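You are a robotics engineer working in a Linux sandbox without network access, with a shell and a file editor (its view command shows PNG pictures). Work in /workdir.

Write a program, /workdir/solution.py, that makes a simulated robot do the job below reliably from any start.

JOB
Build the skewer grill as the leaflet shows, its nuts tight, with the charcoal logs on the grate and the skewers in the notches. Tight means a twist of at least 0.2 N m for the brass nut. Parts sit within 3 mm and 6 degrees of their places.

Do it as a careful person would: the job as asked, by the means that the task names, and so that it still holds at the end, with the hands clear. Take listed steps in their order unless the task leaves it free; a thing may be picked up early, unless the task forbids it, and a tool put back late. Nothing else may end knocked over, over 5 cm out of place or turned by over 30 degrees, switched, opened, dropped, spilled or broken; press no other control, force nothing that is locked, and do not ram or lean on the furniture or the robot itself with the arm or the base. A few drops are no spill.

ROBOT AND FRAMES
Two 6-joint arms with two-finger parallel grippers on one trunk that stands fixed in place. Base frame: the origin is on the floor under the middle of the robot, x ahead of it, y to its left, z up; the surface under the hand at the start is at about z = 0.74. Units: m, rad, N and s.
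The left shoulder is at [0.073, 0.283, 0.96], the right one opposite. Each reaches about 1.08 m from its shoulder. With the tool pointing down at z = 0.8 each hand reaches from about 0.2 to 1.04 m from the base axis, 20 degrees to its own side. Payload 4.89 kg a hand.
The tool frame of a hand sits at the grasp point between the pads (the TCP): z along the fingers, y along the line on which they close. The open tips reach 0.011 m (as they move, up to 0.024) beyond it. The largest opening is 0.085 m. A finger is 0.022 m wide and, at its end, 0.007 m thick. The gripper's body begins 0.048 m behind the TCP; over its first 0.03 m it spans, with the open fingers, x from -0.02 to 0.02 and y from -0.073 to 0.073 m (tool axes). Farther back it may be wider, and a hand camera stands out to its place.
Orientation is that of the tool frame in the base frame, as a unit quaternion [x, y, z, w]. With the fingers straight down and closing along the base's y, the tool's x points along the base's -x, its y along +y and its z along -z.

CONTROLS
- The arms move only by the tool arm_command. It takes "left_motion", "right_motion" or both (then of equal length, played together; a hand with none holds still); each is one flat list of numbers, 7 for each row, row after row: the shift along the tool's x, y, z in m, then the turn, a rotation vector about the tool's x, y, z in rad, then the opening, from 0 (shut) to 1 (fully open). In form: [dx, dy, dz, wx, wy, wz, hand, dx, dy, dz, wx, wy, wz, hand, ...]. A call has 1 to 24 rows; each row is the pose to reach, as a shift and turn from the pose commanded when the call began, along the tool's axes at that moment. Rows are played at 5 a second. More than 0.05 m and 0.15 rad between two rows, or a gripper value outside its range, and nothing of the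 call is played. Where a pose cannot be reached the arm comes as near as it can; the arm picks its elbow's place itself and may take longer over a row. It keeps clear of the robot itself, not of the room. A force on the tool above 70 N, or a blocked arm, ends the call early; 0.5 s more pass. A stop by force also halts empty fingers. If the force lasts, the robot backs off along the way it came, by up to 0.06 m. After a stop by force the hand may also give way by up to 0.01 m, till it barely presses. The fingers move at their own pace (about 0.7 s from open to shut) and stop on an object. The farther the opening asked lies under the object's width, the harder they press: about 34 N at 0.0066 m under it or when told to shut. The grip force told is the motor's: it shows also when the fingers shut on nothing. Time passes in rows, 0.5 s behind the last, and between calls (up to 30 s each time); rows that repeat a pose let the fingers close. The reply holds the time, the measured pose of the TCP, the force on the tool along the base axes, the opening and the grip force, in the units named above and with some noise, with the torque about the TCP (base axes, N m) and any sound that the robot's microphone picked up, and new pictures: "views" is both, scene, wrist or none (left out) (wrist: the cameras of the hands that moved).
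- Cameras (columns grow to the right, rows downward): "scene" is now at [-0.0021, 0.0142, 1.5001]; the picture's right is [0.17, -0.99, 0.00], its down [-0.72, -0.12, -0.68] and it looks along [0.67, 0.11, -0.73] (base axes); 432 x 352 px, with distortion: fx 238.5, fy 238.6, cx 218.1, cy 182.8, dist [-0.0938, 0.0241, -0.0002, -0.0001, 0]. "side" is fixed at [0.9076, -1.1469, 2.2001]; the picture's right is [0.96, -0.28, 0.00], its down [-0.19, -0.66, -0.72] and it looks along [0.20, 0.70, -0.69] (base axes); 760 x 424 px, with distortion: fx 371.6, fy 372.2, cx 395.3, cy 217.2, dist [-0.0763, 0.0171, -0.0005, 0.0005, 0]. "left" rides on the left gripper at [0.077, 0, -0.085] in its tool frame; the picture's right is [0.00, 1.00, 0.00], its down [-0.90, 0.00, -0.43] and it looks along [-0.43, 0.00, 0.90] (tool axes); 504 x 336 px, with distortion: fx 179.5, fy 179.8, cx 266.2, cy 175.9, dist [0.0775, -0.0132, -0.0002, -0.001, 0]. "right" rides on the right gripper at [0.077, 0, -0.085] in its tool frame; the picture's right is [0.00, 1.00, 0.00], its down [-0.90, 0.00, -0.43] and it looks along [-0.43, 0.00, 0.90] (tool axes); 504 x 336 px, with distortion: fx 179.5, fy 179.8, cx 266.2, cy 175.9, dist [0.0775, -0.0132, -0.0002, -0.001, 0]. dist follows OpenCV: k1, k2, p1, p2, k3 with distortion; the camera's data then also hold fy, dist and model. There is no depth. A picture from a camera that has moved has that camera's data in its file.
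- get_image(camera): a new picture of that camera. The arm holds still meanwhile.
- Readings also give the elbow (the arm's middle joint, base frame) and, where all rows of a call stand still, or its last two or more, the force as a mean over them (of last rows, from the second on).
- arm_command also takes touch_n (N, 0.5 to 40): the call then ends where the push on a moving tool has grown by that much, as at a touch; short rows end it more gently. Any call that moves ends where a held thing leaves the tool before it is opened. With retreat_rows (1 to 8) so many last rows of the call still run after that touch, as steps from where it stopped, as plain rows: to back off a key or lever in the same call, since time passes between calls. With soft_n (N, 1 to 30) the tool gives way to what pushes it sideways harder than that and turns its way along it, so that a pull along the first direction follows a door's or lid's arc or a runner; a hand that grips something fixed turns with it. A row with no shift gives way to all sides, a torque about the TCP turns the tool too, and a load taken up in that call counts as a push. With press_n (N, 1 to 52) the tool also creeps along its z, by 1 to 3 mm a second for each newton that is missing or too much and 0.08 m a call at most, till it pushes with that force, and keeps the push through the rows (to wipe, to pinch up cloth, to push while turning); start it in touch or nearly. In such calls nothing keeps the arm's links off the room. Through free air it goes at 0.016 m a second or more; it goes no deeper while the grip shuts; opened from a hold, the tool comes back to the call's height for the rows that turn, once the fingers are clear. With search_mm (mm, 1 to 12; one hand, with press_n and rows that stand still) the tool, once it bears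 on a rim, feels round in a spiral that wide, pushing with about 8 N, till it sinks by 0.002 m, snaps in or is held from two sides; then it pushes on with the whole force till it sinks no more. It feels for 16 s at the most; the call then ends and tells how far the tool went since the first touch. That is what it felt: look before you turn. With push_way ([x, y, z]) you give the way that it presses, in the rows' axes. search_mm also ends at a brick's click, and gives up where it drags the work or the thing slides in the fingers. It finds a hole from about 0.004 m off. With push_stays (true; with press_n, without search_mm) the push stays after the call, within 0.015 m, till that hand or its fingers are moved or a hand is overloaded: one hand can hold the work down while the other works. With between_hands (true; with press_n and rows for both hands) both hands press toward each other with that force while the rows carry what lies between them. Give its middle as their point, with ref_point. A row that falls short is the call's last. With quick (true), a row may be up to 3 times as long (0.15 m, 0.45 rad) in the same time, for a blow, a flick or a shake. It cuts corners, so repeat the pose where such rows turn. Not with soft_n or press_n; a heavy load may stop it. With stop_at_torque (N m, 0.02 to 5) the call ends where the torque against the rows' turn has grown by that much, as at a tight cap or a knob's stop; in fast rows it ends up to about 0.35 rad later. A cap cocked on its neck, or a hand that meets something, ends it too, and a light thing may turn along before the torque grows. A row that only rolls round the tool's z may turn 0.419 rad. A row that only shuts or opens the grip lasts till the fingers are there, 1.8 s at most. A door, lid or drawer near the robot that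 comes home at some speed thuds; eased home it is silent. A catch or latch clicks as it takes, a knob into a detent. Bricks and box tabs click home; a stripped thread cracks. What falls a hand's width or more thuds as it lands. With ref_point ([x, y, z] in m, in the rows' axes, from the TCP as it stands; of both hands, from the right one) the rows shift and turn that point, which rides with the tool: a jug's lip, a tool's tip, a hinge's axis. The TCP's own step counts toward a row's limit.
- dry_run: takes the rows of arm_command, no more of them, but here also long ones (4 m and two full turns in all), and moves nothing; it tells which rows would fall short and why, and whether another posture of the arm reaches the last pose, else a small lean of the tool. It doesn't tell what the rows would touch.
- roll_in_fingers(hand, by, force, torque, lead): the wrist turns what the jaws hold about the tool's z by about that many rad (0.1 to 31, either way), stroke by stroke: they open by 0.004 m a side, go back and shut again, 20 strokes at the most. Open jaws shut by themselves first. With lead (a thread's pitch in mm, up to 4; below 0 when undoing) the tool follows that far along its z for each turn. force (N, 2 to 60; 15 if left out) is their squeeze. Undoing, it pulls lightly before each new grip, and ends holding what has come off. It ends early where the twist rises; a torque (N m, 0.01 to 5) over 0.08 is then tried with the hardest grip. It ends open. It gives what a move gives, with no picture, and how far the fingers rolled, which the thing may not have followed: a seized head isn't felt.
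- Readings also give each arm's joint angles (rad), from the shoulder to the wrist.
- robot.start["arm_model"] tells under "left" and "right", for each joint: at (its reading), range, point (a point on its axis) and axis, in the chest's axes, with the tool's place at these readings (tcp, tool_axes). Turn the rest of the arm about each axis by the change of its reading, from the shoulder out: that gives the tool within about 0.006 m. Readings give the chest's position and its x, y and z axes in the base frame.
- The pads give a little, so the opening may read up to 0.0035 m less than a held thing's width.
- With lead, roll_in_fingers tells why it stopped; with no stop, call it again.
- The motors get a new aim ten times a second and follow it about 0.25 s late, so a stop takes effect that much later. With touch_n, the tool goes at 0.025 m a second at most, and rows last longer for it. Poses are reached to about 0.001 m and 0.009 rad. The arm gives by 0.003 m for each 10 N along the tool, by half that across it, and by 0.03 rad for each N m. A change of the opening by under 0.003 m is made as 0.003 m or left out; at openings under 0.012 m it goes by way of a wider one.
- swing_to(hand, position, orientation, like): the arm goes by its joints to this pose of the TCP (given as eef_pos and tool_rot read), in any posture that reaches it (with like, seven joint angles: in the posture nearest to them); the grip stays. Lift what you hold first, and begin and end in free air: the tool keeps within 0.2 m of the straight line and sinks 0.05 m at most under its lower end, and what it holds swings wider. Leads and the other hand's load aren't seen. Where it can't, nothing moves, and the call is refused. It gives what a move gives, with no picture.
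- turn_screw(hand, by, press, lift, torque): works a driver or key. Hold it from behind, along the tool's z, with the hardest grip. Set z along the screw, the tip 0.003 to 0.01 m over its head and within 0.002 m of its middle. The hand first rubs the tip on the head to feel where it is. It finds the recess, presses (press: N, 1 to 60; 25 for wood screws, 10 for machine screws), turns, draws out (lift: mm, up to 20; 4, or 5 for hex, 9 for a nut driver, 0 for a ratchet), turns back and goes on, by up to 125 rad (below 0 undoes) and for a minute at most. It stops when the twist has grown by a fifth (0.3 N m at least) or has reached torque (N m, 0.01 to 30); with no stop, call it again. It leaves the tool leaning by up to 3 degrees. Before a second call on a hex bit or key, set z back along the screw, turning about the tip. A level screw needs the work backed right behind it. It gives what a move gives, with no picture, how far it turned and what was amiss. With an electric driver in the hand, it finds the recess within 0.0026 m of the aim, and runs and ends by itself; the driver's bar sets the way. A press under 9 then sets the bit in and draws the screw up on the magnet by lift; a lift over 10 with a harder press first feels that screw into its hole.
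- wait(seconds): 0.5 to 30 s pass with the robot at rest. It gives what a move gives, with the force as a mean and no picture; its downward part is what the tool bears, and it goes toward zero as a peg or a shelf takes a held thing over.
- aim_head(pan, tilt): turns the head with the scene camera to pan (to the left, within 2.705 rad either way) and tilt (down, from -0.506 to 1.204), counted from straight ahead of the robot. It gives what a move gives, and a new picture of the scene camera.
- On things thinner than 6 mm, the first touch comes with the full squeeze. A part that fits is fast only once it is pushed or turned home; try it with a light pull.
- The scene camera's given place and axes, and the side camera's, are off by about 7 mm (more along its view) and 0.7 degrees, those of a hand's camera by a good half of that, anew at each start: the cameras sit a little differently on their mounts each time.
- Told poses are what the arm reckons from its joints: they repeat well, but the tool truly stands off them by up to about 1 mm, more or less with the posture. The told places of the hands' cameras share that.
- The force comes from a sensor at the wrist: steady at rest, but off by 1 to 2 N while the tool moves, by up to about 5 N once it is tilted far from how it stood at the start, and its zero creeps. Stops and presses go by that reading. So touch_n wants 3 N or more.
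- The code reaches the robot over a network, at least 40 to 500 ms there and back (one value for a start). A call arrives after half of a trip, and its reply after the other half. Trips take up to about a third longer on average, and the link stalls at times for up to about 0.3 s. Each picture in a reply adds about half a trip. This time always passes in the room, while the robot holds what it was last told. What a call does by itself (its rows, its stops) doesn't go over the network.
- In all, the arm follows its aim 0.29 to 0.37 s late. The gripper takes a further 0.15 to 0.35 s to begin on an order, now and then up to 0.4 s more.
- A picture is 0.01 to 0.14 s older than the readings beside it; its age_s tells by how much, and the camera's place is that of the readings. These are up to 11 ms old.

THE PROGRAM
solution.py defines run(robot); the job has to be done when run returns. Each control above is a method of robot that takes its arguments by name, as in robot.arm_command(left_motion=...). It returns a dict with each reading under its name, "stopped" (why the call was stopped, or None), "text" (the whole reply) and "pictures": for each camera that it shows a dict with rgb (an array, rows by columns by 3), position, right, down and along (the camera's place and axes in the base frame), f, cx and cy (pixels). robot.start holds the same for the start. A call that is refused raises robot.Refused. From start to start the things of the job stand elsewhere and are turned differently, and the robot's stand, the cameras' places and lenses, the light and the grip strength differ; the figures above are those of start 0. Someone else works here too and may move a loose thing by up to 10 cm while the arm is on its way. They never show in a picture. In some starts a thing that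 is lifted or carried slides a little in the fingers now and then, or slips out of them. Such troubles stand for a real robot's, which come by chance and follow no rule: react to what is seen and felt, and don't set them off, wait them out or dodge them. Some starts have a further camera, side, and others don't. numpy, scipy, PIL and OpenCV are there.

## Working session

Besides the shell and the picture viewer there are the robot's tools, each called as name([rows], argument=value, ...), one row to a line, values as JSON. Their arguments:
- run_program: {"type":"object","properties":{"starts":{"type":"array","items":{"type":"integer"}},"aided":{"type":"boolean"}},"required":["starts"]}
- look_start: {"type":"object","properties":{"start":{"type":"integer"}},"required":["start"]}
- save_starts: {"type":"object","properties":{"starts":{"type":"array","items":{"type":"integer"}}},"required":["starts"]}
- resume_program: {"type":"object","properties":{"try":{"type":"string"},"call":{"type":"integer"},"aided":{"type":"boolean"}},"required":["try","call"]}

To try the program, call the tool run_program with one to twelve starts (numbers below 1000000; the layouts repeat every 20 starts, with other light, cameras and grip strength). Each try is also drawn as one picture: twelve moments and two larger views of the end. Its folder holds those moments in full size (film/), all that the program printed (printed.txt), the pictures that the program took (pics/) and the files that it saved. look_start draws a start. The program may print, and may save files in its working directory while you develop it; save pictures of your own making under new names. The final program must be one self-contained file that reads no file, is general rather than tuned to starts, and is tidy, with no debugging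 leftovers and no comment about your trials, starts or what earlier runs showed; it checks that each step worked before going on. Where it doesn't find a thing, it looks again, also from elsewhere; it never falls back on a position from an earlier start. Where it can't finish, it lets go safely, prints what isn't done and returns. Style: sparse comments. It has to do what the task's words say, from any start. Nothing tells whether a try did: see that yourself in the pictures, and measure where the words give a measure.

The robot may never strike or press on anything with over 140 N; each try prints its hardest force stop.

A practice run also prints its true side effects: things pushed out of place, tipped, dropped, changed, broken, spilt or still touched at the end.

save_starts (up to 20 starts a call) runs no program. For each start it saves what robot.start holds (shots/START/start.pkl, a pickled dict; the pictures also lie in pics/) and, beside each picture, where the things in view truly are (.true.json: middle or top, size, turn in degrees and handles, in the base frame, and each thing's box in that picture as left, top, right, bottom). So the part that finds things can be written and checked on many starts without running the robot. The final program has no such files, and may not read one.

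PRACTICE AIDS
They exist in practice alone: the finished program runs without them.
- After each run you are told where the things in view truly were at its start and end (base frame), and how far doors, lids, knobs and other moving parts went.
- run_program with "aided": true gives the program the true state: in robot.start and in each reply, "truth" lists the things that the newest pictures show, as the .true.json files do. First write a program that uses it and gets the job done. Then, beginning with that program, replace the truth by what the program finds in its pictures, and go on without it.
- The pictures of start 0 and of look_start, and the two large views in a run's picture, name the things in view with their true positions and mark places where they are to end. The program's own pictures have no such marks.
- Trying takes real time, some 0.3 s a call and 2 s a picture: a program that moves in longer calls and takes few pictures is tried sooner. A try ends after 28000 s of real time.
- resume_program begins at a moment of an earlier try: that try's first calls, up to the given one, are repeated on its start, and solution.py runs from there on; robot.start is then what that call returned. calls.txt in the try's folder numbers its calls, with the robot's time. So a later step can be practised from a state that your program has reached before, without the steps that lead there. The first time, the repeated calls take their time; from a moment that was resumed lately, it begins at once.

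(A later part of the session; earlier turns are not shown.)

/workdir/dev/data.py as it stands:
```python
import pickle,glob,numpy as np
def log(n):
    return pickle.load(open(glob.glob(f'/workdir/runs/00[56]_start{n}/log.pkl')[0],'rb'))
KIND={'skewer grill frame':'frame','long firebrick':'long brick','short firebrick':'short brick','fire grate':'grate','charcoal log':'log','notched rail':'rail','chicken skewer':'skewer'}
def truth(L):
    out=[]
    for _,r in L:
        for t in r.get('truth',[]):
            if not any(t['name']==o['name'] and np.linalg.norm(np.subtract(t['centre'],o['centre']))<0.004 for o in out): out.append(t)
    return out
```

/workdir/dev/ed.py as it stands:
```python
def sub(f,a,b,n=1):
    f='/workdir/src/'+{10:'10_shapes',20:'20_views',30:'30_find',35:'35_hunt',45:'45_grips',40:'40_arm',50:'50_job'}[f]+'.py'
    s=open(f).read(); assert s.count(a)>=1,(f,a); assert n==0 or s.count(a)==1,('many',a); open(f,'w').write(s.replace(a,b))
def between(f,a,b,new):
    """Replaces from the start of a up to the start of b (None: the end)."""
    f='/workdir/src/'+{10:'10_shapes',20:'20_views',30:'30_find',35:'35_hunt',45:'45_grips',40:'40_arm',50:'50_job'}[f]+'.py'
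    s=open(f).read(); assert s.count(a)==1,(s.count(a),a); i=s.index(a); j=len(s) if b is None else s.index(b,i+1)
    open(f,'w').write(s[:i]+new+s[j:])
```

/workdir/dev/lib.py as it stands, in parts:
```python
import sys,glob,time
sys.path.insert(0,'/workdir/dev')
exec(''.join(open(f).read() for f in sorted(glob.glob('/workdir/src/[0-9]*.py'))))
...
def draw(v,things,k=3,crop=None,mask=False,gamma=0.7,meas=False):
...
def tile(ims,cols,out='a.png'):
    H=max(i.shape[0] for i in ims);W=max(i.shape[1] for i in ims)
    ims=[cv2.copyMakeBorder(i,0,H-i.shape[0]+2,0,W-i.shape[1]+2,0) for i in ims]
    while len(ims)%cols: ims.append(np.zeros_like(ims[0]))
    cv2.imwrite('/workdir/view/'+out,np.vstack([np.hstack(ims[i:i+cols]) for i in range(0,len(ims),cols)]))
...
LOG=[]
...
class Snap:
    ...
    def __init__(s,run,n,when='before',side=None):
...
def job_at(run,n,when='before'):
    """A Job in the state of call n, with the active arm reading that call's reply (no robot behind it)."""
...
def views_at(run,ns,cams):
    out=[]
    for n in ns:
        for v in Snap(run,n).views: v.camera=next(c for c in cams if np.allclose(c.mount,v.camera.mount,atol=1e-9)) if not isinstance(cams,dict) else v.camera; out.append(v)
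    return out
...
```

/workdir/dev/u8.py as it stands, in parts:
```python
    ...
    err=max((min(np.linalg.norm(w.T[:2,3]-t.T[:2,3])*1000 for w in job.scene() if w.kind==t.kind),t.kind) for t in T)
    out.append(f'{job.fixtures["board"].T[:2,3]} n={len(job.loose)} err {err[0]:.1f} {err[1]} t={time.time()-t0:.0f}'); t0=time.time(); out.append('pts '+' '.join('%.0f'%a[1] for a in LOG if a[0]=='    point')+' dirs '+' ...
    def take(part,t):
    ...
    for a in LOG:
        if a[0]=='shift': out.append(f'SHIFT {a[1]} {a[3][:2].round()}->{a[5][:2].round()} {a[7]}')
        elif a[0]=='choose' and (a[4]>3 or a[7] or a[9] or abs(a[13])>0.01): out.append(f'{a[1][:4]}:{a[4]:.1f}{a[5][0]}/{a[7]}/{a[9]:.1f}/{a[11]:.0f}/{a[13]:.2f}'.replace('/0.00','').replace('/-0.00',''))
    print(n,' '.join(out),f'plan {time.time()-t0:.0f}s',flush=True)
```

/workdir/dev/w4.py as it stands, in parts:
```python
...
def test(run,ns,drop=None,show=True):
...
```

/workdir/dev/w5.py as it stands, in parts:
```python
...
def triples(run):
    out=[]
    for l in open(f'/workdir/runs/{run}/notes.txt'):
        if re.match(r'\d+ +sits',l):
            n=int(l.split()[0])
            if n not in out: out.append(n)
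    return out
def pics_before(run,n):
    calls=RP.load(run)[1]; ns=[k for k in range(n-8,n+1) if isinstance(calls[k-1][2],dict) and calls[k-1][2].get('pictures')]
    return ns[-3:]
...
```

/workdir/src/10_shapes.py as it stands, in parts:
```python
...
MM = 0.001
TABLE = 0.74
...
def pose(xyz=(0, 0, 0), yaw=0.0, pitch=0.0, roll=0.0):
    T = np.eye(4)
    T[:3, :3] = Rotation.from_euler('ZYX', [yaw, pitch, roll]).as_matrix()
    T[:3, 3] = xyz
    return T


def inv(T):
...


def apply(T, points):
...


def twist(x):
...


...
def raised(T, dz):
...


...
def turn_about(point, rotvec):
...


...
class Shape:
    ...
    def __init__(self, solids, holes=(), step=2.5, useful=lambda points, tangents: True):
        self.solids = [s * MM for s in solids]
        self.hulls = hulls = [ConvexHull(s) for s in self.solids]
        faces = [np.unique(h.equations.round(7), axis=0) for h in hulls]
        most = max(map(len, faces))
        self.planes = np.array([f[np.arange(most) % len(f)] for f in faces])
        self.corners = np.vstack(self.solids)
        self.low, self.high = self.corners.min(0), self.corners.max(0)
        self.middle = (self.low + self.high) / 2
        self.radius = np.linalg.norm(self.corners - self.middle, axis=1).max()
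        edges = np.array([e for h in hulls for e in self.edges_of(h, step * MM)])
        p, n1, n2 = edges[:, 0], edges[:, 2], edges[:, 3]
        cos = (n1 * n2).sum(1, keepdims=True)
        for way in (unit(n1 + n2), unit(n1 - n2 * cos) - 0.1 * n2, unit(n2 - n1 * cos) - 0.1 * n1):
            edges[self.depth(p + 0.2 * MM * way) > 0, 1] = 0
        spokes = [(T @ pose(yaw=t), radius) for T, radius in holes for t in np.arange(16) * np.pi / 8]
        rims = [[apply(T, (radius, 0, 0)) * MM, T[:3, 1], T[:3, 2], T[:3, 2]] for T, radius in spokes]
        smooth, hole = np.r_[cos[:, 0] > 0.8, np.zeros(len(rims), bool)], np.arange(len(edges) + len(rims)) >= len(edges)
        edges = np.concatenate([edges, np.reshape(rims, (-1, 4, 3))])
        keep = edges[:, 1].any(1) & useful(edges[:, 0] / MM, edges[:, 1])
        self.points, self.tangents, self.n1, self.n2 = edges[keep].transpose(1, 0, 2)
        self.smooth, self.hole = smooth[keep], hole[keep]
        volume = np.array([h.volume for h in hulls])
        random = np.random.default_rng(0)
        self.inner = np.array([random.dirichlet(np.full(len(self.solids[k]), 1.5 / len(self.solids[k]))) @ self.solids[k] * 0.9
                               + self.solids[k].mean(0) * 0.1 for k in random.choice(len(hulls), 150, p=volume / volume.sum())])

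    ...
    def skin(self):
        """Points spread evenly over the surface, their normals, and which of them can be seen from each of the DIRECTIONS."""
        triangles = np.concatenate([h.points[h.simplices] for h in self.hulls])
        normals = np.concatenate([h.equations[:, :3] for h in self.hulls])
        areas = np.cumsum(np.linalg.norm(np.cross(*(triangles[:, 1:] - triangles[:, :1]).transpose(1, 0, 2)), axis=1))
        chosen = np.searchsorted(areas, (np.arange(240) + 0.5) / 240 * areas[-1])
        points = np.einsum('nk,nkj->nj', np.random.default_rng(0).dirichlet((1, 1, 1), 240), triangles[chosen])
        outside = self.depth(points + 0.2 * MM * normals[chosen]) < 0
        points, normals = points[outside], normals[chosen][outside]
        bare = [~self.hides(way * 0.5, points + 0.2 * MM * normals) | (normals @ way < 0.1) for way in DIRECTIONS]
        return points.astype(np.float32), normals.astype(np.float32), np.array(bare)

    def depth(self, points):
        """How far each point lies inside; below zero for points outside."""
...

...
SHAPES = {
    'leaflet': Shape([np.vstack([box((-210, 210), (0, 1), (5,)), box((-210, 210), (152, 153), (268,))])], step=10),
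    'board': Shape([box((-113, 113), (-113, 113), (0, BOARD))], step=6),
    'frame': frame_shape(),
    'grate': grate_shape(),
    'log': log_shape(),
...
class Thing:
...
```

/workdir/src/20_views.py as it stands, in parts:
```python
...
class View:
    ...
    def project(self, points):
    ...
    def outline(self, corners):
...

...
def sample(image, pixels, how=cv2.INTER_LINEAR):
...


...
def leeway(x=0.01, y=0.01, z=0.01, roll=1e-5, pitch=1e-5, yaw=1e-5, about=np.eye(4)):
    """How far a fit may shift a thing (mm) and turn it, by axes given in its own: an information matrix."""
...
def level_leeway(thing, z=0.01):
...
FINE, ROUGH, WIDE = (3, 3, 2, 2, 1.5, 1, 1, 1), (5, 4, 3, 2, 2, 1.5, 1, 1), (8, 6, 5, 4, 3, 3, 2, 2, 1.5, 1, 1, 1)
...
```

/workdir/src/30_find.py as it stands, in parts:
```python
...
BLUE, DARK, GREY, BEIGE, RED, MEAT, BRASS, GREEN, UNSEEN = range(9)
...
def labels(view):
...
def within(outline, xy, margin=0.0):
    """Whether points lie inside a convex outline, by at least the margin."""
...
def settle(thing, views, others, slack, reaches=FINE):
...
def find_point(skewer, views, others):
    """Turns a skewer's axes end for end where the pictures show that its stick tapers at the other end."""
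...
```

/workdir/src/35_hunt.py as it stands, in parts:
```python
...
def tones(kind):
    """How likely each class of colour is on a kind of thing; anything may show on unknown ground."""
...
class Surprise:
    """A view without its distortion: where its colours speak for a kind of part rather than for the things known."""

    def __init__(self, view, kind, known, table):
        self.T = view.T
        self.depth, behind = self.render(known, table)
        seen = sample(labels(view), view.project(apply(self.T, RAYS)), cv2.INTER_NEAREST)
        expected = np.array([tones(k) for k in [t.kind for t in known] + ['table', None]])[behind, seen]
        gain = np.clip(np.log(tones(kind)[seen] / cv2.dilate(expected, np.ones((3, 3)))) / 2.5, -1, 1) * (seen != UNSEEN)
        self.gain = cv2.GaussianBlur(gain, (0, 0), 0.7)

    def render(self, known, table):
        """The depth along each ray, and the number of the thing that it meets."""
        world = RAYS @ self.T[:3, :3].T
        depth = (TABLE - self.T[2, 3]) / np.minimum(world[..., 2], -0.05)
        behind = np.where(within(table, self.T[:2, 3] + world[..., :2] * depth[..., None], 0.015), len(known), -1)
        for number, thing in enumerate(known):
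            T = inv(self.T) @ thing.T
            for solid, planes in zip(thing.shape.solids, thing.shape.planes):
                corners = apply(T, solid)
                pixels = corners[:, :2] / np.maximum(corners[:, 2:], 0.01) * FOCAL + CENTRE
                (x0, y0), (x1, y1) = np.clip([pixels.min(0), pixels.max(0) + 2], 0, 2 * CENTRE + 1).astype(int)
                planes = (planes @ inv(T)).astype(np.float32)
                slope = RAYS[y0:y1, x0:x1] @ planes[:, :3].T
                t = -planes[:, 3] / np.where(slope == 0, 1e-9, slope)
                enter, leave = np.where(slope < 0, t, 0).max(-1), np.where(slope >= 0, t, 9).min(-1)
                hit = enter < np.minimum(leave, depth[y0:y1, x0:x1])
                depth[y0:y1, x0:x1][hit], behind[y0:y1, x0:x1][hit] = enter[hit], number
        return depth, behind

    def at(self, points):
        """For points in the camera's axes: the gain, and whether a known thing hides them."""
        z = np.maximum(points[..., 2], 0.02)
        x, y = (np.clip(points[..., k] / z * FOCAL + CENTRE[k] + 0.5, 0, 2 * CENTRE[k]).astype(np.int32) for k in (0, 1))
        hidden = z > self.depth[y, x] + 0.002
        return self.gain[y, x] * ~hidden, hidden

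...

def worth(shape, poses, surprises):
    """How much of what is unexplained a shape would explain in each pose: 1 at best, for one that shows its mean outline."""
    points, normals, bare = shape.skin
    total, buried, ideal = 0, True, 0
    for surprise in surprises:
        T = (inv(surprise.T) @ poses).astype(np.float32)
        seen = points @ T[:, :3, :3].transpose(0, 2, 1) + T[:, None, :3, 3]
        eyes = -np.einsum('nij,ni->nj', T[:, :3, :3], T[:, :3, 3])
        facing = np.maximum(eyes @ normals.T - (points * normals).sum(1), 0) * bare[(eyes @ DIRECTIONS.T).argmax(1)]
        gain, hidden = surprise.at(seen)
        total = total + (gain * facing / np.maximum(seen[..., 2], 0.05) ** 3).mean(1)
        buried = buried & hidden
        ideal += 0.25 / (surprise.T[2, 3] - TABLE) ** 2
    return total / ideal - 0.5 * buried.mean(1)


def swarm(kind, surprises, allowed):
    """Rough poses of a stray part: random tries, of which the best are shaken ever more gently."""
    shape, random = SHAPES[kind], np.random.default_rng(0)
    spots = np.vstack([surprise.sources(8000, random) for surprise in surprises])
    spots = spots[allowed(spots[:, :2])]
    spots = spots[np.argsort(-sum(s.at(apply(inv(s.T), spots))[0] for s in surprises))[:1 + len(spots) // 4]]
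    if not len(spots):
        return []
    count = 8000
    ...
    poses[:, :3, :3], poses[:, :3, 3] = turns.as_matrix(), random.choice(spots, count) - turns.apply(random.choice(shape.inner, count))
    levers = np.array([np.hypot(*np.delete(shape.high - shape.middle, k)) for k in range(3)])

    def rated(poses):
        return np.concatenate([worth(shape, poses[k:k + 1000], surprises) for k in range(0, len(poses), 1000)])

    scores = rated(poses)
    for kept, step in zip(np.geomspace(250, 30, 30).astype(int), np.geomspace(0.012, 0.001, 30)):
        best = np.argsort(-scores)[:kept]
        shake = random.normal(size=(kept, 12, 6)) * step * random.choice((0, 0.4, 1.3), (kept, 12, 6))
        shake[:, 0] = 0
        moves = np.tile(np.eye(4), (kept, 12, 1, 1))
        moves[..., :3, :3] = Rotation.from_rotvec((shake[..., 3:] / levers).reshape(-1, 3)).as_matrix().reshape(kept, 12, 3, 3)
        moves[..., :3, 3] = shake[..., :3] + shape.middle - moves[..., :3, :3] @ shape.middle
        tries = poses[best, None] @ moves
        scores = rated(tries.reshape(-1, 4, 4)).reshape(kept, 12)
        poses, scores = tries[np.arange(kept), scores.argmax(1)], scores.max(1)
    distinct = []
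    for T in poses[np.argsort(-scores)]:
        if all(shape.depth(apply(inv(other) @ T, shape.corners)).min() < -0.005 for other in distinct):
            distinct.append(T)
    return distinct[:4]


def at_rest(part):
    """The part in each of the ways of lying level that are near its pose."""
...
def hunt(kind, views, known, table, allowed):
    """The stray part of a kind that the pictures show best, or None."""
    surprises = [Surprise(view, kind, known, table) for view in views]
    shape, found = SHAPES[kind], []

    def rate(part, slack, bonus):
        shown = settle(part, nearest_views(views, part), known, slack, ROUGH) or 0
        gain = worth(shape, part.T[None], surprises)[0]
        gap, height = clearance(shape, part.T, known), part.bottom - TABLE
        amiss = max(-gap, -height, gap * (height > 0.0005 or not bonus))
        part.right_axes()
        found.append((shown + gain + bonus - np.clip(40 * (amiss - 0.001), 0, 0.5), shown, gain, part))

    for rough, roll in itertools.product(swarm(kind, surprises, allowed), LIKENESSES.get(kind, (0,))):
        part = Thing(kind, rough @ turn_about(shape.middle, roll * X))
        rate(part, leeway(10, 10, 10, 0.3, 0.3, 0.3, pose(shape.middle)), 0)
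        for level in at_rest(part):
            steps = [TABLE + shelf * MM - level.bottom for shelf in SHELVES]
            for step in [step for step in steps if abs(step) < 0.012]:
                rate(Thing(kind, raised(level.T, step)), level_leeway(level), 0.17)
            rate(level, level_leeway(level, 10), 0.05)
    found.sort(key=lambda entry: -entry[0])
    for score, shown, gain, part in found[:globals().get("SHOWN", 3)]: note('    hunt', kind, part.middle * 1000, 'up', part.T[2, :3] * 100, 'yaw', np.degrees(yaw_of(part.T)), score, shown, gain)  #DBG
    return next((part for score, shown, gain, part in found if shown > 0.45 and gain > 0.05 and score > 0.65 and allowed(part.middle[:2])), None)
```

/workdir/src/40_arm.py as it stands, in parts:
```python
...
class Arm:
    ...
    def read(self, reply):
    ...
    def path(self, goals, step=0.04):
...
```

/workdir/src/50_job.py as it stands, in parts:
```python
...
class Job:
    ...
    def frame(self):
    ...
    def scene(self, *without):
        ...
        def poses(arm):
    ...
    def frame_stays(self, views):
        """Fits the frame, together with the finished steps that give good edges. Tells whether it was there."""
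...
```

View /workdir/view/a.png

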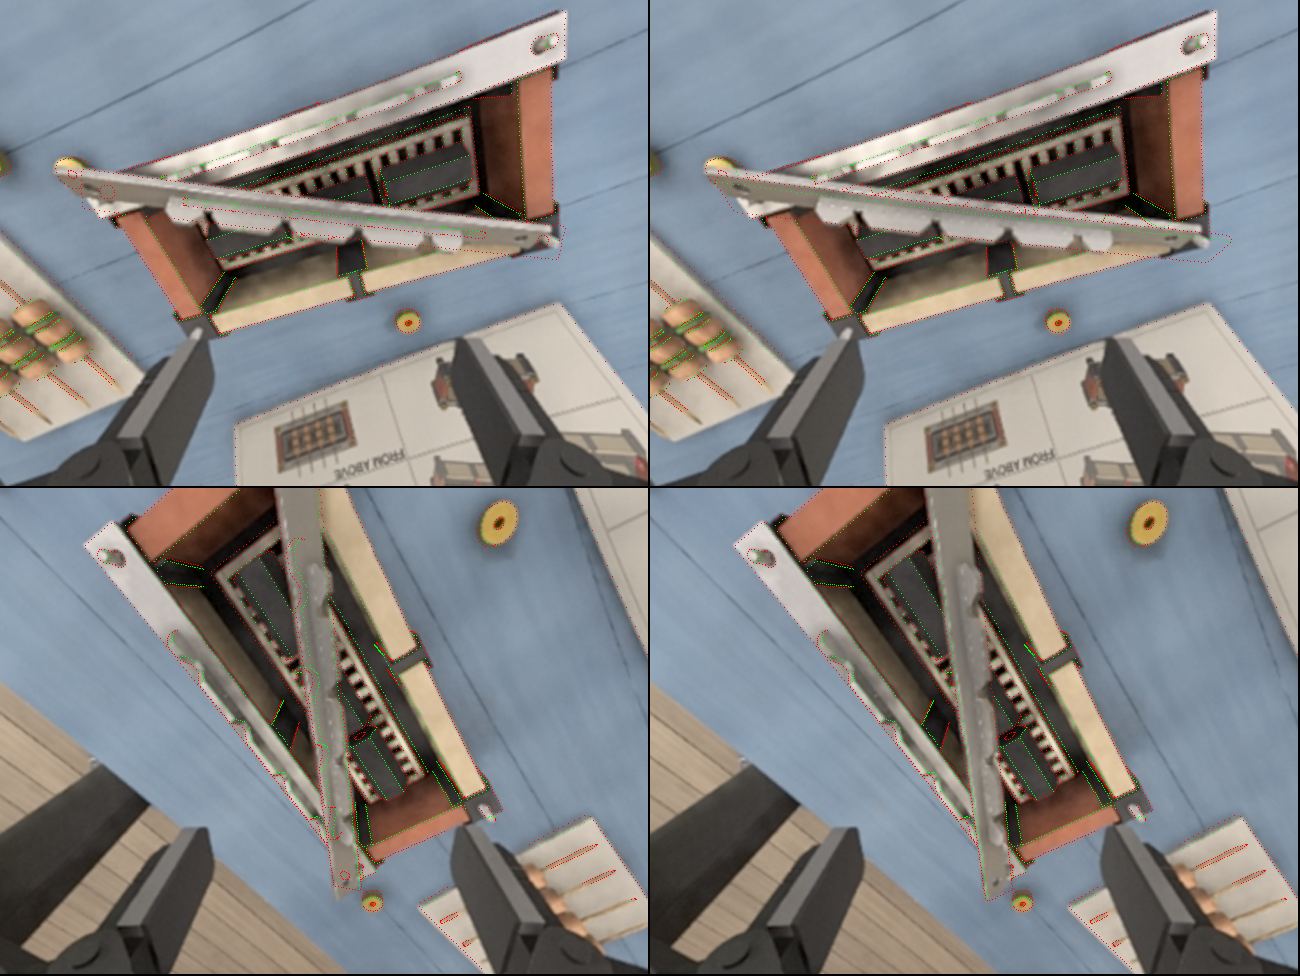

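```bash
cd /workdir/dev && export OMP_NUM_THREADS=1 OPENBLAS_NUM_THREADS=1 && cat > /tmp/e.py <<'E'
import sys; sys.path.insert(0,'/workdir/dev')
from ed import *
between(35,"    def __init__(self, view, kind, known, table):","    def at(self, points)",'''    def __init__(self, view, kind, known, table):
        self.T = view.T
        world = RAYS @ self.T[:3, :3].T
        self.depth = (TABLE - self.T[2, 3]) / np.minimum(world[..., 2], -0.05)
        behind = np.where(within(table, self.T[:2, 3] + world[..., :2] * self.depth[..., None], 0.015), len(known), -1)
        for number, thing in enumerate(known):
            behind[self.paint(thing, self.depth)] = number
        seen = sample(labels(view), view.project(apply(self.T, RAYS)), cv2.INTER_NEAREST)
        expected = np.array([tones(k) for k in [t.kind for t in known] + ['table', None]])[behind, seen]
        gain = np.clip(np.log(tones(kind)[seen] / cv2.dilate(expected, np.ones((3, 3)))) / 2.5, -1, 1) * (seen != UNSEEN)
        self.gain = cv2.GaussianBlur(gain, (0, 0), 0.7)

    def paint(self, thing, depth):
        """Enters a thing in a picture of depths. Tells which rays now end on it."""
        T, covered = inv(self.T) @ thing.T, np.zeros(depth.shape, bool)
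        for solid, planes in zip(thing.shape.solids, thing.shape.planes):
            corners = apply(T, solid)
            pixels = corners[:, :2] / np.maximum(corners[:, 2:], 0.01) * FOCAL + CENTRE
            (x0, y0), (x1, y1) = np.clip([pixels.min(0), pixels.max(0) + 2], 0, 2 * CENTRE + 1).astype(int)
            planes = (planes @ inv(T)).astype(np.float32)
            slope = RAYS[y0:y1, x0:x1] @ planes[:, :3].T
            t = -planes[:, 3] / np.where(slope == 0, 1e-9, slope)
            enter, leave = np.where(slope < 0, t, 0).max(-1), np.where(slope >= 0, t, 9).min(-1)
            hit = enter < np.minimum(leave, depth[y0:y1, x0:x1])
            depth[y0:y1, x0:x1][hit] = enter[hit]
            covered[y0:y1, x0:x1] |= hit
        return covered

''')
sub(35,"def swarm(",'''def explained(part, surprises):
    """As worth, but from the part's exact outline."""
    total = sum(s.gain[s.paint(part, s.depth + 0.002)].sum() for s in surprises)
    return total / sum(part.shape.area / 4 * (FOCAL / (s.T[2, 3] - TABLE)) ** 2 for s in surprises)


def swarm(''')
sub(10,"        volume = np.array([h.volume for h in hulls])\n","        self.area, volume = sum(h.area for h in hulls), np.array([h.volume for h in hulls])\n")
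sub(35,"gain = worth(shape, part.T[None], surprises)[0]","gain = explained(part, surprises)")
between(35,"    for rough, roll in itertools.product(swarm","    found.sort(",'''    def rate_near(rough):
        part = Thing(kind, rough)
        rate(part, leeway(10, 10, 10, 0.3, 0.3, 0.3, pose(shape.middle)), 0)
        for level in at_rest(part):
            steps = [TABLE + shelf * MM - level.bottom for shelf in SHELVES]
            for step in [step for step in steps if abs(step) < 0.012]:
                rate(Thing(kind, raised(level.T, step)), level_leeway(level), 0.17)
            rate(level, level_leeway(level, 10), 0.05)

    rolls, random = [turn_about(shape.middle, roll * X) for roll in LIKENESSES.get(kind, (0,))], np.random.default_rng(0)
    for rough, roll in itertools.product(swarm(kind, surprises, allowed), rolls):
        rate_near(rough @ roll)
    for _ in range(40 if found else 0):
        found.sort(key=lambda entry: -entry[0])
        if found[0][2] < 0:
            break
        shake = random.normal(size=6) * (0.008, 0.005, 0.005, 0.3, 0.03, 0.03)
        rate_near(found[random.integers(3) % len(found)][3].T @ twist(shake) @ rolls[random.integers(len(rolls))])
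''')
E
python3 /tmp/e.py;  cat > /tmp/t.py <<'E'
import sys; sys.path.insert(0,'/workdir/dev')
import lib; lib.SHOWN=20
from w4 import *
for run,ns in (('010_start11',[192,193,194]),('010_start14',[48,49,50])):
    j,p,V=test(run,ns)
E
python3 /tmp/t.py | uniq | head -50
```

```text
010_start11 [192, 193, 194] rail t=24.2 None
    hunt rail [723.9 -12.7 852.1] up [-4.8 63.6 77.0] yaw 59.8 1.74 0.873 0.863
    hunt rail [719.0 -10.9 840.9] up [-4.0 -12.4 -99.1] yaw 60.1 1.5 0.751 0.752
    hunt rail [723.9 -12.1 849.2] up [1.0 62.9 77.7] yaw 59.5 1.49 0.718 0.824
    hunt rail [723.2 -9.4 841.2] up [-5.0 22.3 -97.4] yaw 60 1.45 0.73 0.746
    hunt rail [723.3 -9.6 840.4] up [-4.0 23.1 -97.2] yaw 60.1 1.44 0.739 0.746
    hunt rail [720.4 -14.6 840.6] up [-4.1 22.3 -97.4] yaw 60.1 1.43 0.739 0.738
    hunt rail [719.9 -16.0 841.1] up [-4.0 26.1 -96.4] yaw 60.1 1.42 0.737 0.734
    hunt rail [716.2 -21.7 840.9] up [-4.0 21.3 -97.6] yaw 60.1 1.38 0.74 0.682
    hunt rail [719.1 -4.4 846.4] up [-10.5 -58.1 -80.7] yaw 60.8 1.37 0.682 0.7
    hunt rail [719.5 -13.2 856.0] up [-0.0 -0.0 100.0] yaw 60.5 1.36 0.631 0.719
    hunt rail [724.9 -7.9 845.4] up [-9.3 22.2 -97.1] yaw 60.4 1.36 0.699 0.666
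    hunt rail [729.5 -0.5 842.4] up [-12.1 30.4 -94.5] yaw 60.8 1.36 0.712 0.704
    hunt rail [728.2 -3.4 840.9] up [-1.4 43.7 -90.0] yaw 59.8 1.35 0.671 0.734
    hunt rail [722.6 -2.6 845.0] up [0.0 -0.0 100.0] yaw 59.5 1.35 0.581 0.642
    hunt rail [719.4 -13.1 856.7] up [-0.0 -0.0 100.0] yaw 60.1 1.35 0.623 0.728
    hunt rail [722.0 -9.0 841.0] up [0.0 88.3 -47.0] yaw 58.9 1.35 0.6 0.619
    hunt rail [722.0 -9.1 841.0] up [0.0 88.3 -47.0] yaw 58.9 1.34 0.598 0.619
    hunt rail [722.0 -8.9 841.0] up [0.0 88.3 -47.0] yaw 58.9 1.34 0.595 0.618
    hunt rail [715.8 -15.5 857.0] up [-3.6 -20.3 97.9] yaw 60.1 1.34 0.67 0.722
    hunt rail [724.1 -0.1 845.0] up [0.0 -0.0 100.0] yaw 59.5 1.34 0.576 0.635
010_start14 [48, 49, 50] grate t=18.3 None
    hunt grate [769.7 14.4 822.0] up [39.1 0.1 92.0] yaw -116 1.36 0.862 0.497
    hunt grate [769.8 14.3 821.9] up [39.0 0.6 92.1] yaw -116 1.36 0.858 0.498
    hunt grate [769.8 14.3 821.9] up [-39.0 -0.4 92.1] yaw 63.9 1.35 0.855 0.498
    hunt grate [775.3 25.7 816.6] up [-39.2 -0.2 92.0] yaw 63.9 1.22 0.829 0.441
    hunt grate [775.3 25.7 816.6] up [-39.2 -0.3 92.0] yaw 63.9 1.22 0.829 0.44
    hunt grate [764.3 3.0 827.3] up [38.8 1.2 92.2] yaw -116 1.21 0.819 0.387
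    hunt grate [772.0 17.5 830.9] up [-39.4 5.1 -91.8] yaw 64.1 1.19 0.79 0.442
    hunt grate [772.1 17.5 830.9] up [39.5 -6.6 -91.6] yaw -116 1.18 0.788 0.44
    hunt grate [777.5 28.8 825.4] up [-39.6 5.4 -91.7] yaw 64 1.13 0.776 0.386
    hunt grate [780.9 37.0 811.2] up [-39.2 -0.2 92.0] yaw 63.8 1.12 0.796 0.379
    hunt grate [780.8 37.0 811.2] up [-39.3 -0.2 92.0] yaw 63.8 1.12 0.795 0.379
    hunt grate [780.9 36.9 811.2] up [-39.3 -1.1 92.0] yaw 63.8 1.12 0.792 0.378
    hunt grate [764.5 3.0 826.2] up [-31.6 -1.6 94.9] yaw 64.1 1.06 0.742 0.343
    hunt grate [766.5 6.1 836.3] up [39.4 -5.9 -91.7] yaw -116 1.04 0.761 0.335
    hunt grate [766.5 6.1 836.3] up [39.5 -7.0 -91.6] yaw -116 1.04 0.764 0.332
    hunt grate [767.0 5.9 836.8] up [36.2 8.2 -92.9] yaw -116 1.04 0.71 0.327
    hunt grate [771.0 17.0 828.1] up [-36.1 2.7 -93.2] yaw 63.7 1.03 0.671 0.385
    hunt grate [777.1 29.3 825.3] up [-45.3 7.0 -88.9] yaw 63.4 1.03 0.702 0.364
    hunt grate [770.2 13.7 818.4] up [29.7 0.2 95.5] yaw -115 1.02 0.724 0.316
    hunt grate [783.0 40.1 820.0] up [-39.6 5.3 -91.7] yaw 64 1.01 0.734 0.32
```

```bash
cd /workdir/dev && export OMP_NUM_THREADS=1 OPENBLAS_NUM_THREADS=1 && cat > /tmp/t.py <<'E'
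import sys; sys.path.insert(0,'/workdir/dev')
import lib
from w4 import *
import pickle
j=job_at('010_start11',194); V=views_at('010_start11',[192,193,194],[a.camera for a in j.arms]); j.frame_stays(V)
sh=SHAPES['rail']
T=pose(yaw=np.radians(59.8),pitch=0.048,roll=np.arctan2(63.6,77)); T[:3,3]=np.array([723.9,-12.7,852.1])*MM-T[:3,:3]@sh.middle
q=Thing('rail',T); print(settle(q,V,j.scene(),leeway(10,10,10,.3,.3,.3,pose(sh.middle)),ROUGH))
S=[Surprise(v,'rail',j.scene(),j.table) for v in V]
print('true',worth(sh,q.T[None],S),explained(q,S),len(sh.skin[0]))
for T in swarm('rail',S,lambda xy:within(j.table,xy)):
    t=Thing('rail',T); print(t.middle*1000,T[2,:3],worth(sh,T[None],S),explained(t,S))
tile([cv2.resize(np.clip(128+127*s.gain,0,255).astype(np.uint8),None,fx=1.9,fy=1.9)[...,None].repeat(3,2) for s in S[1:]]+[draw(v,j.scene()+[q],1.8,(80,30,440,300)) for v in V[1:]],2)
E
python3 /tmp/t.py
```

```text
0.8737166324435318
true [1.01] 0.8631090745498858 215
[753.51  47.96 848.86] [0.17 0.07 0.98] [1.21] 0.6995678025958744
[753.87  48.66 853.35] [0.16 0.05 0.99] [1.19] 0.6574781580070739
[711.43 -29.71 842.39] [ 0.05  0.27 -0.96] [1.19] 0.6353758237341053
[708.5  -28.04 848.64] [-0.  -0.1 -1. ] [1.18] 0.5734099251678257
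```

View /workdir/view/a.png

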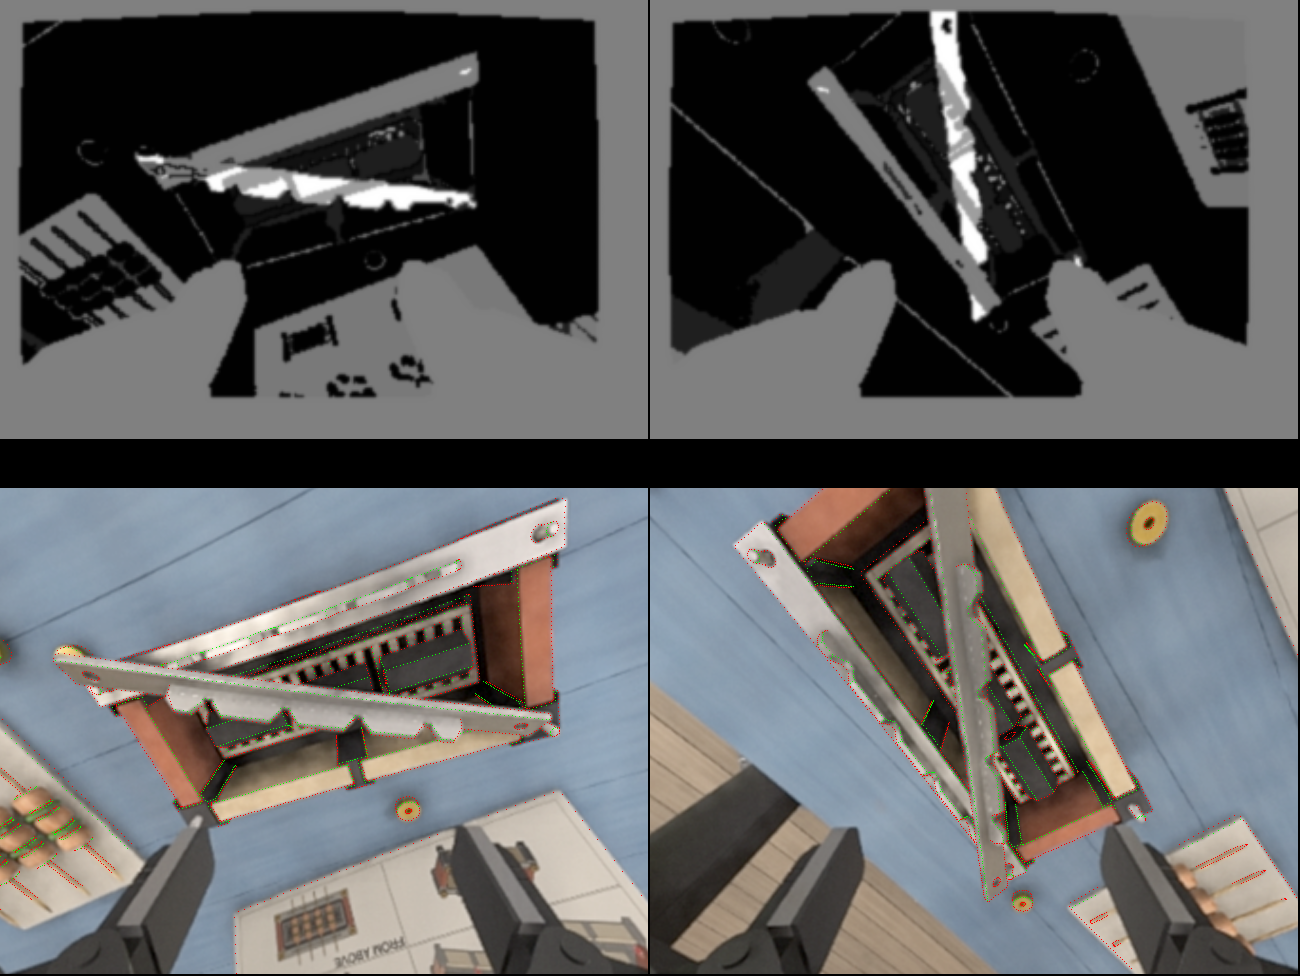

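```bash
cd /workdir/dev && export OMP_NUM_THREADS=1 OPENBLAS_NUM_THREADS=1 && cat > /tmp/e.py <<'E'
import sys; sys.path.insert(0,'/workdir/dev')
from ed import *
sub(10,"(np.arange(240) + 0.5) / 240 * areas[-1]","(np.arange(2400) + 0.5) / 2400 * areas[-1]")
sub(10,"dirichlet((1, 1, 1), 240)","dirichlet((1, 1, 1), 2400)")
sub(35,"def worth(shape, poses, surprises):","def worth(shape, poses, surprises, some):")
sub(35,"    points, normals, bare = shape.skin\n","    points, normals, bare = shape.skin\n    points, normals, bare = points[some], normals[some], bare[:, some]\n")
between(35,"    def rated(poses):","        best = np.argsort",'''    def rated(poses, stride):
        some = slice(random.integers(stride), None, stride)
        return np.concatenate([worth(shape, poses[k:k + 500], surprises, some) for k in range(0, len(poses), 500)])

    scores = rated(poses, 12)
    for kept, step in zip(np.geomspace(250, 30, 40).astype(int), np.geomspace(0.012, 0.0015, 40)):
''')
sub(35,"rated(tries.reshape(-1, 4, 4))","rated(tries.reshape(-1, 4, 4), 1 + kept // 20)")
E
python3 /tmp/e.py; sed -i 's/worth(sh,q.T\[None\],S)/worth(sh,q.T[None],S,slice(None))/; s/worth(sh,T\[None\],S)/worth(sh,T[None],S,slice(None))/' /tmp/t.py; time python3 /tmp/t.py
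```

```text
0.8737166324435318
true [1.02] 0.8631090745498858 2116
[723.05 -12.34 851.  ] [ 0.04 -0.73  0.68] [1.02] 0.8426995643909969
[724.87 -11.26 851.8 ] [ 0.08 -0.77  0.63] [1.01] 0.8252212162265306
[724.09 -12.04 849.66] [-0.05  0.6   0.8 ] [1.04] 0.872623652743629
[723.14 -10.91 850.77] [ 0.04 -1.    0.09] [1.] 0.7988309396757267
real	0m3.481s
user	0m3.324s
sys	0m0.096s
```

```bash
cd /workdir/dev && export OMP_NUM_THREADS=1 OPENBLAS_NUM_THREADS=1 && sed -i 's/range(40 if found else 0)/range(20 if found else 0)/' ../src/35_hunt.py && (time python3 w5.py 3 010_start0 010_start6 010_start17 > a.txt 2>&1 &  python3 w5.py 4 010_start7 010_start9 010_start4 > b.txt 2>&1; wait); cat a.txt b.txt | wc -l;  cat a.txt b.txt | awk -F'|' '{split($1,h," "); for(i=1;i<=NF;i++){l=$i; if (l ~ /NONE|PHANTOM|ok \(0\.[4-9]|ok \(1/ || l ~ /[a-z*] ([3-9]|[0-9][0-9]+)\.[0-9] \(/ ) print h[1],h[2],l}}'
```

```text
52
start6 181  no nut ok (0.71 0.29 0.25)
start6 211  no nut ok (0.74 0.30 0.27)
start6 260  no log ok (0.46 1.00 -0.04)
start6 397 start6 397 skewer* 3.4 (1.94 0.83 0.96) d24 
start17 190  rail 16.9 (1.46 0.76 0.54) d191 
start7 82 start7 82 log 15.6 (1.16 0.91 0.08) d4 
start7 245  no long brick ok (0.47 1.00 -0.03)
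start7 277  no long brick ok (0.59 0.93 -0.01)
start7 409  skewer* 3.1 (2.14 0.85 1.13) d72 
start9 218  no log ok (0.40 0.93 -0.03)
start4 84 start4 84 log* 3.5 (1.16 0.89 0.10) d72 
real	7m56.540s
user	7m51.610s
sys	0m0.217s
```

```bash
cd /workdir/dev && export OMP_NUM_THREADS=1 OPENBLAS_NUM_THREADS=1 && python3 - <<'E'
s=open('u8.py').read()
s=s.replace("""' '.join('%.0f'%a[1] for a in LOG if a[0]=='    point')""","""' '.join('%.2f/%.2f(%d,%d)'%a[1:5] for a in LOG if a[0]=='    point')""")
i=s.index("        if a[0]=='shift'"); j=s.index("    print(n,")
s=s[:i]+"""        if a[0]=='shift': out.append(f'SHIFT {a[1]} {a[2][:2].round()}->{a[6][:2].round()} {a[10]}')
        elif a[0]=='choose' and (a[4]>3 or a[7] or a[9] or abs(a[13])>0.01): out.append(f'{a[1][:4]}:{a[4]:.1f}{a[5][0]}/{a[7]}/{a[9]:.1f}/{a[11]:.0f}/{a[13]:.2f}'.replace('/0.00','').replace('/-0.00',''))
"""+s[j:]
open('u8.py','w').write(s)
E
(python3 u8.py fresh 0 1 2 3 4 5 6 7 8 9 > a.txt 2>&1 & python3 u8.py fresh 10 11 12 13 14 15 16 17 18 19 > b.txt 2>&1; wait); cat a.txt b.txt
```

```text
0 [ 0.73 -0.33] n=20 err 1.4 log t=25 pts 0.56/0.41(9,9) 0.63/0.39(9,8) 0.56/0.33(10,8) 0.58/0.34(9,5) dirs -4 -2 -3 -4 true -3 -2 -5 grat:3.2l/0/2.8/85 log:0.8l/0/0.1/62 long:1.7l/0/0.5/48 skew:1.2r/0/0.5/34 skew:1.3r/0/0.5/34 skew:1.5r/0/0.5/34 skew:1.8r/0/0.5/34 plan 9s
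1 [ 0.84 -0.27] n=20 err 1.7 long brick t=26 pts 0.55/0.42(8,8) 0.59/0.42(9,7) 0.47/0.41(9,6) 0.55/0.39(9,6) dirs -13 -15 -13 -11 true -13 -11 -15 PULL [ 0. 30.  0.] SHIFT long brick [693. 282.]->[ 630. -250.] left SHIFT nut [704.  -2.]->[ 690. -160.] left grat:3.4l/0/2.8/78 log:2.0l/0/0.0/62/-0.05 nut:3.1l/0/0.0/55/-0.10 SHIFT nut [814. 324.]->[630. -40.] left skew:1.5r/0/0.5/34 skew:1.3r/0/0.5/34 skew:1.6r/0/0.5/34 skew:2.1r/0/0.5/34 plan 18s
2 [ 0.66 -0.49] n=20 err 0.9 long brick t=25 pts 0.54/0.34(9,5) 0.50/0.26(6,3) 0.62/0.23(5,3) 0.51/0.28(7,4) dirs -24 -26 -25 -22 true -24 -22 -26 grat:3.9r/0/2.8/78 log:0.5l/0/0.1/62 log:1.0l/0/0.1/44 nut:3.6r/0/0.0/55/-0.05 nut:4.9r/0/0.0/55/-0.10 skew:1.2r/0/0.5/34 skew:1.2r/0/0.5/34 skew:1.2r/0/0.5/34 skew:1.2r/0/0.5/34 plan 10s
3 [ 0.67 -0.42] n=20 err 1.2 skewer t=26 pts 0.36/0.61(5,5) 0.41/0.59(5,6) 0.33/0.70(6,7) 0.34/0.57(7,9) dirs 12 11 14 13 true 13 15 12 13 grat:3.0l/0/2.8/85 log:0.3l/0/0.1/62 long:0.8l/0/0.5/38 nut:2.6r/0/0.0/55/-0.05 skew:1.2r/0/0.5/34 skew:1.2r/0/0.5/34 skew:1.2r/0/0.5/34 skew:1.2r/0/0.5/34 plan 9s
4 [ 0.55 -0.48] n=20 err 0.9 log t=25 pts 0.39/0.67(6,4) 0.37/0.65(4,4) 0.38/0.64(9,5) 0.39/0.55(7,5) dirs 17 19 19 20 true 19 21 18 grat:3.2l/0/2.8/85 nut:3.8l/0/0.0/55 skew:1.5r/0/0.5/34 skew:1.2r/0/0.5/34 skew:1.2r/0/0.5/34 skew:1.3r/0/0.5/34 plan 8s
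5 [ 0.65 -0.33] n=20 err 2.7 log t=27 pts 0.45/0.50(6,7) 0.40/0.66(10,7) 0.41/0.69(5,7) 0.42/0.62(9,8) dirs 17 19 18 21 true 19 21 17 grat:3.2l/0/2.8/78 log:0.3l/0/0.1/62 log:0.9l/0/0.1/44 long:3.3l/15/1.9/30 nut:6.2l/0/0.0/55/-0.05 skew:1.4l/0/0.5/34 skew:1.6r/0/0.5/34 skew:1.3r/0/0.5/34 skew:1.3r/0/0.5/34 plan 13s
6 [ 0.64 -0.31] n=20 err 1.9 skewer t=26 pts 0.51/0.40(7,5) 0.56/0.28(10,8) 0.63/0.30(10,9) 0.58/0.36(9,6) dirs -19 -17 -19 -20 true -19 -17 -20 grat:3.1l/0/2.8/85 log:4.3l/15/1.1/39 nut:3.2l/0/0.0/55/-0.10 nut:5.2r/0/0.0/55/-0.05 skew:1.2r/0/0.5/34 skew:1.2r/0/0.5/34 skew:1.3r/0/0.5/34 skew:1.5l/0/0.5/34 plan 10s
7 [ 0.58 -0.37] n=20 err 1.0 log t=27 pts 0.33/0.59(10,6) 0.30/0.57(8,6) 0.37/0.65(10,8) 0.33/0.69(7,2) dirs 7 3 5 7 true 6 8 4 grat:3.8l/0/2.8/70 log:3.7l/15/1.1/39 skew:1.3l/0/0.5/34 skew:1.5r/0/0.5/34 skew:1.2r/0/0.5/34 skew:1.3r/0/0.5/34 plan 9s
8 [ 0.56 -0.32] n=20 err 1.2 long brick t=25 pts 0.59/0.41(5,7) 0.59/0.46(8,9) 0.64/0.40(8,9) 0.58/0.41(8,10) dirs -34 -32 -35 -34 true -34 -32 -35 grat:2.9l/0/2.8/85 log:5.5l/15/1.1/39/0.10 rail:2.1l/15/1.0/16 skew:1.4l/0/0.5/34 skew:1.4l/0/0.5/34 skew:1.5l/0/0.5/34 skew:1.6l/0/0.5/34 plan 12s
9 [ 0.78 -0.34] n=20 err 1.9 skewer t=27 pts 0.40/0.52(9,8) 0.43/0.63(9,5) 0.42/0.60(8,9) 0.40/0.55(8,6) dirs 6 7 8 10 true 8 10 7 PULL [ 0. 24.  0.] grat:3.1l/0/2.8/85 log:2.2l/15/1.1/44 log:8.5l/15/3.1/44/0.15 long:0.6l/0/0.5/38 nut:4.6l/0/0.0/55/0.05 nut:5.7r/0/0.0/55 skew:1.2r/0/0.5/34 skew:1.2r/0/0.5/34 skew:1.3r/0/0.5/34 skew:1.6r/0/0.5/34 plan 11s
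10 [ 0.74 -0.44] n=20 err 2.5 skewer t=25 pts 0.59/0.40(7,8) 0.68/0.45(5,3) 0.51/0.30(7,4) 0.64/0.35(8,4) dirs -6 -7 -8 -5 true -7 -5 -8 grat:3.2l/0/2.8/85 nut:3.8r/0/0.0/55 nut:4.6r/0/0.0/55 skew:1.2r/0/0.5/34 skew:1.2r/0/0.5/34 skew:1.2r/0/0.5/34 skew:1.2r/0/0.5/34 plan 9s
11 [ 0.76 -0.42] n=20 err 1.1 skewer t=26 pts 0.32/0.53(8,8) 0.29/0.66(5,5) 0.34/0.56(8,8) 0.30/0.56(5,7) dirs 4 4 6 2 true 4 6 3 grat:3.3r/0/2.8/85 long:1.1l/0/0.5/48 shor:1.9l/15/1.0/48 rail:5.7l/15/1.0/11/-0.10 SHIFT nut [894.  13.]->[570. -10.] right skew:1.2r/0/0.5/34 skew:1.2r/0/0.5/34 skew:1.3r/0/0.5/34 skew:1.3r/0/0.5/34 plan 17s
12 [ 0.61 -0.29] n=20 err 1.1 log t=27 pts 0.35/0.72(10,8) 0.28/0.66(7,6) 0.35/0.64(8,8) 0.43/0.70(9,8) dirs 1 1 -0 3 true 1 3 0 grat:4.7l/0/2.8/65 log:0.4l/0/0.1/52 log:5.3l/15/1.1/39/0.10 rail:2.4l/0/0.0/16/-0.05 skew:1.2l/0/0.5/34 skew:1.2l/0/0.5/34 skew:1.5l/0/0.5/34 skew:1.6r/0/0.5/34 plan 10s
13 [ 0.71 -0.34] n=20 err 1.6 skewer t=24 pts 0.60/0.37(11,8) 0.62/0.42(10,8) 0.64/0.41(8,5) 0.58/0.36(9,7) dirs -4 -2 -4 -5 true -4 -2 -5 PULL [ 0. 42.  0.] SHIFT nut [723. 189.]->[630. 290.] left SHIFT nut [729.  76.]->[600. 230.] left grat:4.0l/0/2.8/70 log:1.2l/0/0.1/44 long:2.0l/15/1.0/48 skew:1.2r/0/0.5/34 skew:1.2r/0/0.5/34 skew:1.4r/0/0.5/34 skew:1.7r/0/0.5/34 plan 13s
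14 [ 0.81 -0.29] n=20 err 1.8 log t=24 pts 0.35/0.69(7,9) 0.36/0.55(9,7) 0.41/0.65(7,10) 0.36/0.68(8,10) dirs -0 1 3 1 true 2 3 0 grat:7.4r/0/2.8/65/0.05 log:0.8l/0/0.1/52 log:0.3l/0/0.1/52 nut:4.8l/0/0.0/55/-0.10 nut:6.0r/0/0.0/55/-0.10 skew:1.2r/0/0.5/34 skew:1.3r/0/0.5/34 skew:1.5r/0/0.5/34 skew:1.9r/0/0.5/34 plan 9s
15 [ 0.49 -0.22] n=20 err 1.8 long brick t=25 pts 0.66/0.45(7,9) 0.69/0.41(5,9) 0.66/0.42(8,11) 0.62/0.40(8,10) dirs -11 -10 -9 -7 true -9 -7 -11 grat:3.1l/0/2.8/78 log:1.3l/15/1.1/62 nut:3.3l/0/0.0/55/-0.05 skew:1.2l/0/0.5/34 skew:1.2l/0/0.5/34 skew:1.2l/0/0.5/34 skew:1.2l/0/0.5/34 plan 10s
16 [ 0.81 -0.3 ] n=20 err 1.5 skewer t=25 pts 0.54/0.38(10,6) 0.63/0.44(6,9) 0.50/0.37(9,6) 0.59/0.38(8,6) dirs -6 -7 -4 -8 true -6 -5 -8 grat:3.6l/0/2.8/78 log:0.4l/0/0.1/52 long:2.7l/0/0.0/30/-0.05 nut:5.9r/0/0.0/55/-0.05 skew:1.2r/0/0.5/34 skew:1.3r/0/0.5/34 skew:1.5r/0/0.5/34 skew:1.9r/0/0.5/34 plan 10s
17 [ 0.58 -0.47] n=20 err 2.6 skewer t=26 pts 0.59/0.34(5,5) 0.62/0.39(6,8) 0.35/0.37(3,4) 0.50/0.36(0,8) dirs -11 -7 172 -7 true -9 -7 -10 grat:3.7l/0/2.8/78 log:2.4l/0/0.1/39 SHIFT log [571. 194.]->[750. 260.] left nut:3.2l/0/0.0/55 skew:1.5r/0/0.5/34 skew:1.2r/0/0.5/34 skew:1.2r/0/0.5/34 skew:1.6r/0/0.5/34 plan 19s
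18 [ 0.73 -0.4 ] n=20 err 1.2 rail t=27 pts 0.61/0.34(9,3) 0.65/0.36(10,5) 0.56/0.47(9,5) 0.65/0.37(9,10) dirs -36 -33 -37 -35 true -35 -34 -37 grat:4.8l/0/2.8/70 log:0.2l/0/0.1/62 rail:2.4l/0/0.0/16/-0.05 nut:4.0l/0/0.0/55/0.05 skew:1.5r/0/0.5/34 skew:1.2r/0/0.5/34 skew:1.2r/0/0.5/34 skew:1.2r/0/0.5/34 plan 11s
19 [ 0.56 -0.38] n=20 err 1.3 short brick t=27 pts 0.61/0.38(8,9) 0.65/0.40(6,6) 0.60/0.34(6,8) 0.57/0.37(6,9) dirs -16 -17 -18 -14 true -16 -14 -18 grat:3.0l/0/2.8/78 log:0.4l/0/0.1/52 nut:3.4l/0/0.0/55/-0.05 skew:1.2l/0/0.5/34 skew:1.5l/0/0.5/34 skew:1.5r/0/0.5/34 skew:1.2r/0/0.5/34 plan 9s
```

```bash
cd /workdir/dev && export OMP_NUM_THREADS=1 OPENBLAS_NUM_THREADS=1 && cat > /tmp/t.py <<'E'
import sys; sys.path.insert(0,'/workdir/dev')
from w5 import *
for run in ('010_start0','010_start6','010_start7','010_start9','010_start17'):
    n=triples(run)[-1]; ns=pics_before(run,n)
    j=job_at(run,n,'after'); V=views_at(run,ns,[a.camera for a in j.arms]); LOG.clear(); out=[]
    for t in [t for t in j.placed.values() if t.kind=='skewer']:
        for flip in (0,1):
            q=Thing('skewer',t.T@pose(yaw=np.pi*flip)); s=settle(q,V,j.scene(t),level_leeway(q,3),ROUGH)
            find_point(q,V,j.scene(t)); out.append('%.2f/%.2f(%d,%d) s%.2f %s'%(*LOG[-1][1:5],s,'+' if q.T[:3,0]@j.frame.T[:3,1]>0 else '-'))
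    print(run,' | '.join(out))
E
python3 /tmp/t.py
```

```text
010_start0 0.56/0.43(3,3) s0.90 + | 0.41/0.59(3,3) s0.90 + | 0.61/0.48(3,3) s0.87 + | 0.42/0.66(3,3) s0.87 + | 0.77/0.46(1,3) s0.84 + | 0.43/0.79(3,1) s0.84 + | 0.59/0.47(3,3) s0.89 + | 0.44/0.61(3,3) s0.89 +
010_start6 0.42/0.61(3,3) s0.87 + | 0.59/0.43(3,3) s0.88 + | 0.37/0.70(2,1) s0.87 + | 0.68/0.40(1,2) s0.87 + | 0.38/0.56(3,3) s0.86 + | 0.55/0.39(3,3) s0.86 + | 0.43/0.67(3,3) s0.89 + | 0.65/0.45(3,3) s0.89 +
010_start7 0.44/0.75(3,3) s0.85 + | 0.73/0.44(3,3) s0.84 + | 0.38/0.72(3,3) s0.90 + | 0.69/0.41(3,3) s0.88 + | 0.39/0.72(3,3) s0.92 + | 0.71/0.40(3,3) s0.92 + | 0.43/0.70(3,3) s0.91 + | 0.68/0.45(3,3) s0.91 +
010_start9 0.38/0.62(3,3) s0.82 + | 0.61/0.39(3,3) s0.83 + | 0.41/0.69(3,2) s0.86 + | 0.69/0.45(2,3) s0.81 + | 0.40/0.63(3,3) s0.88 + | 0.59/0.45(3,3) s0.86 + | 0.40/0.67(3,3) s0.87 + | 0.66/0.42(3,3) s0.86 +
010_start17 0.37/0.66(3,3) s0.83 - | 0.63/0.38(3,3) s0.82 - | 0.33/0.68(3,3) s0.84 - | 0.64/0.36(3,3) s0.84 - | 0.50/0.37(3,3) s0.76 + | 0.37/0.52(3,3) s0.80 + | 0.36/0.69(1,3) s0.89 - | 0.66/0.38(3,1) s0.86 -
```

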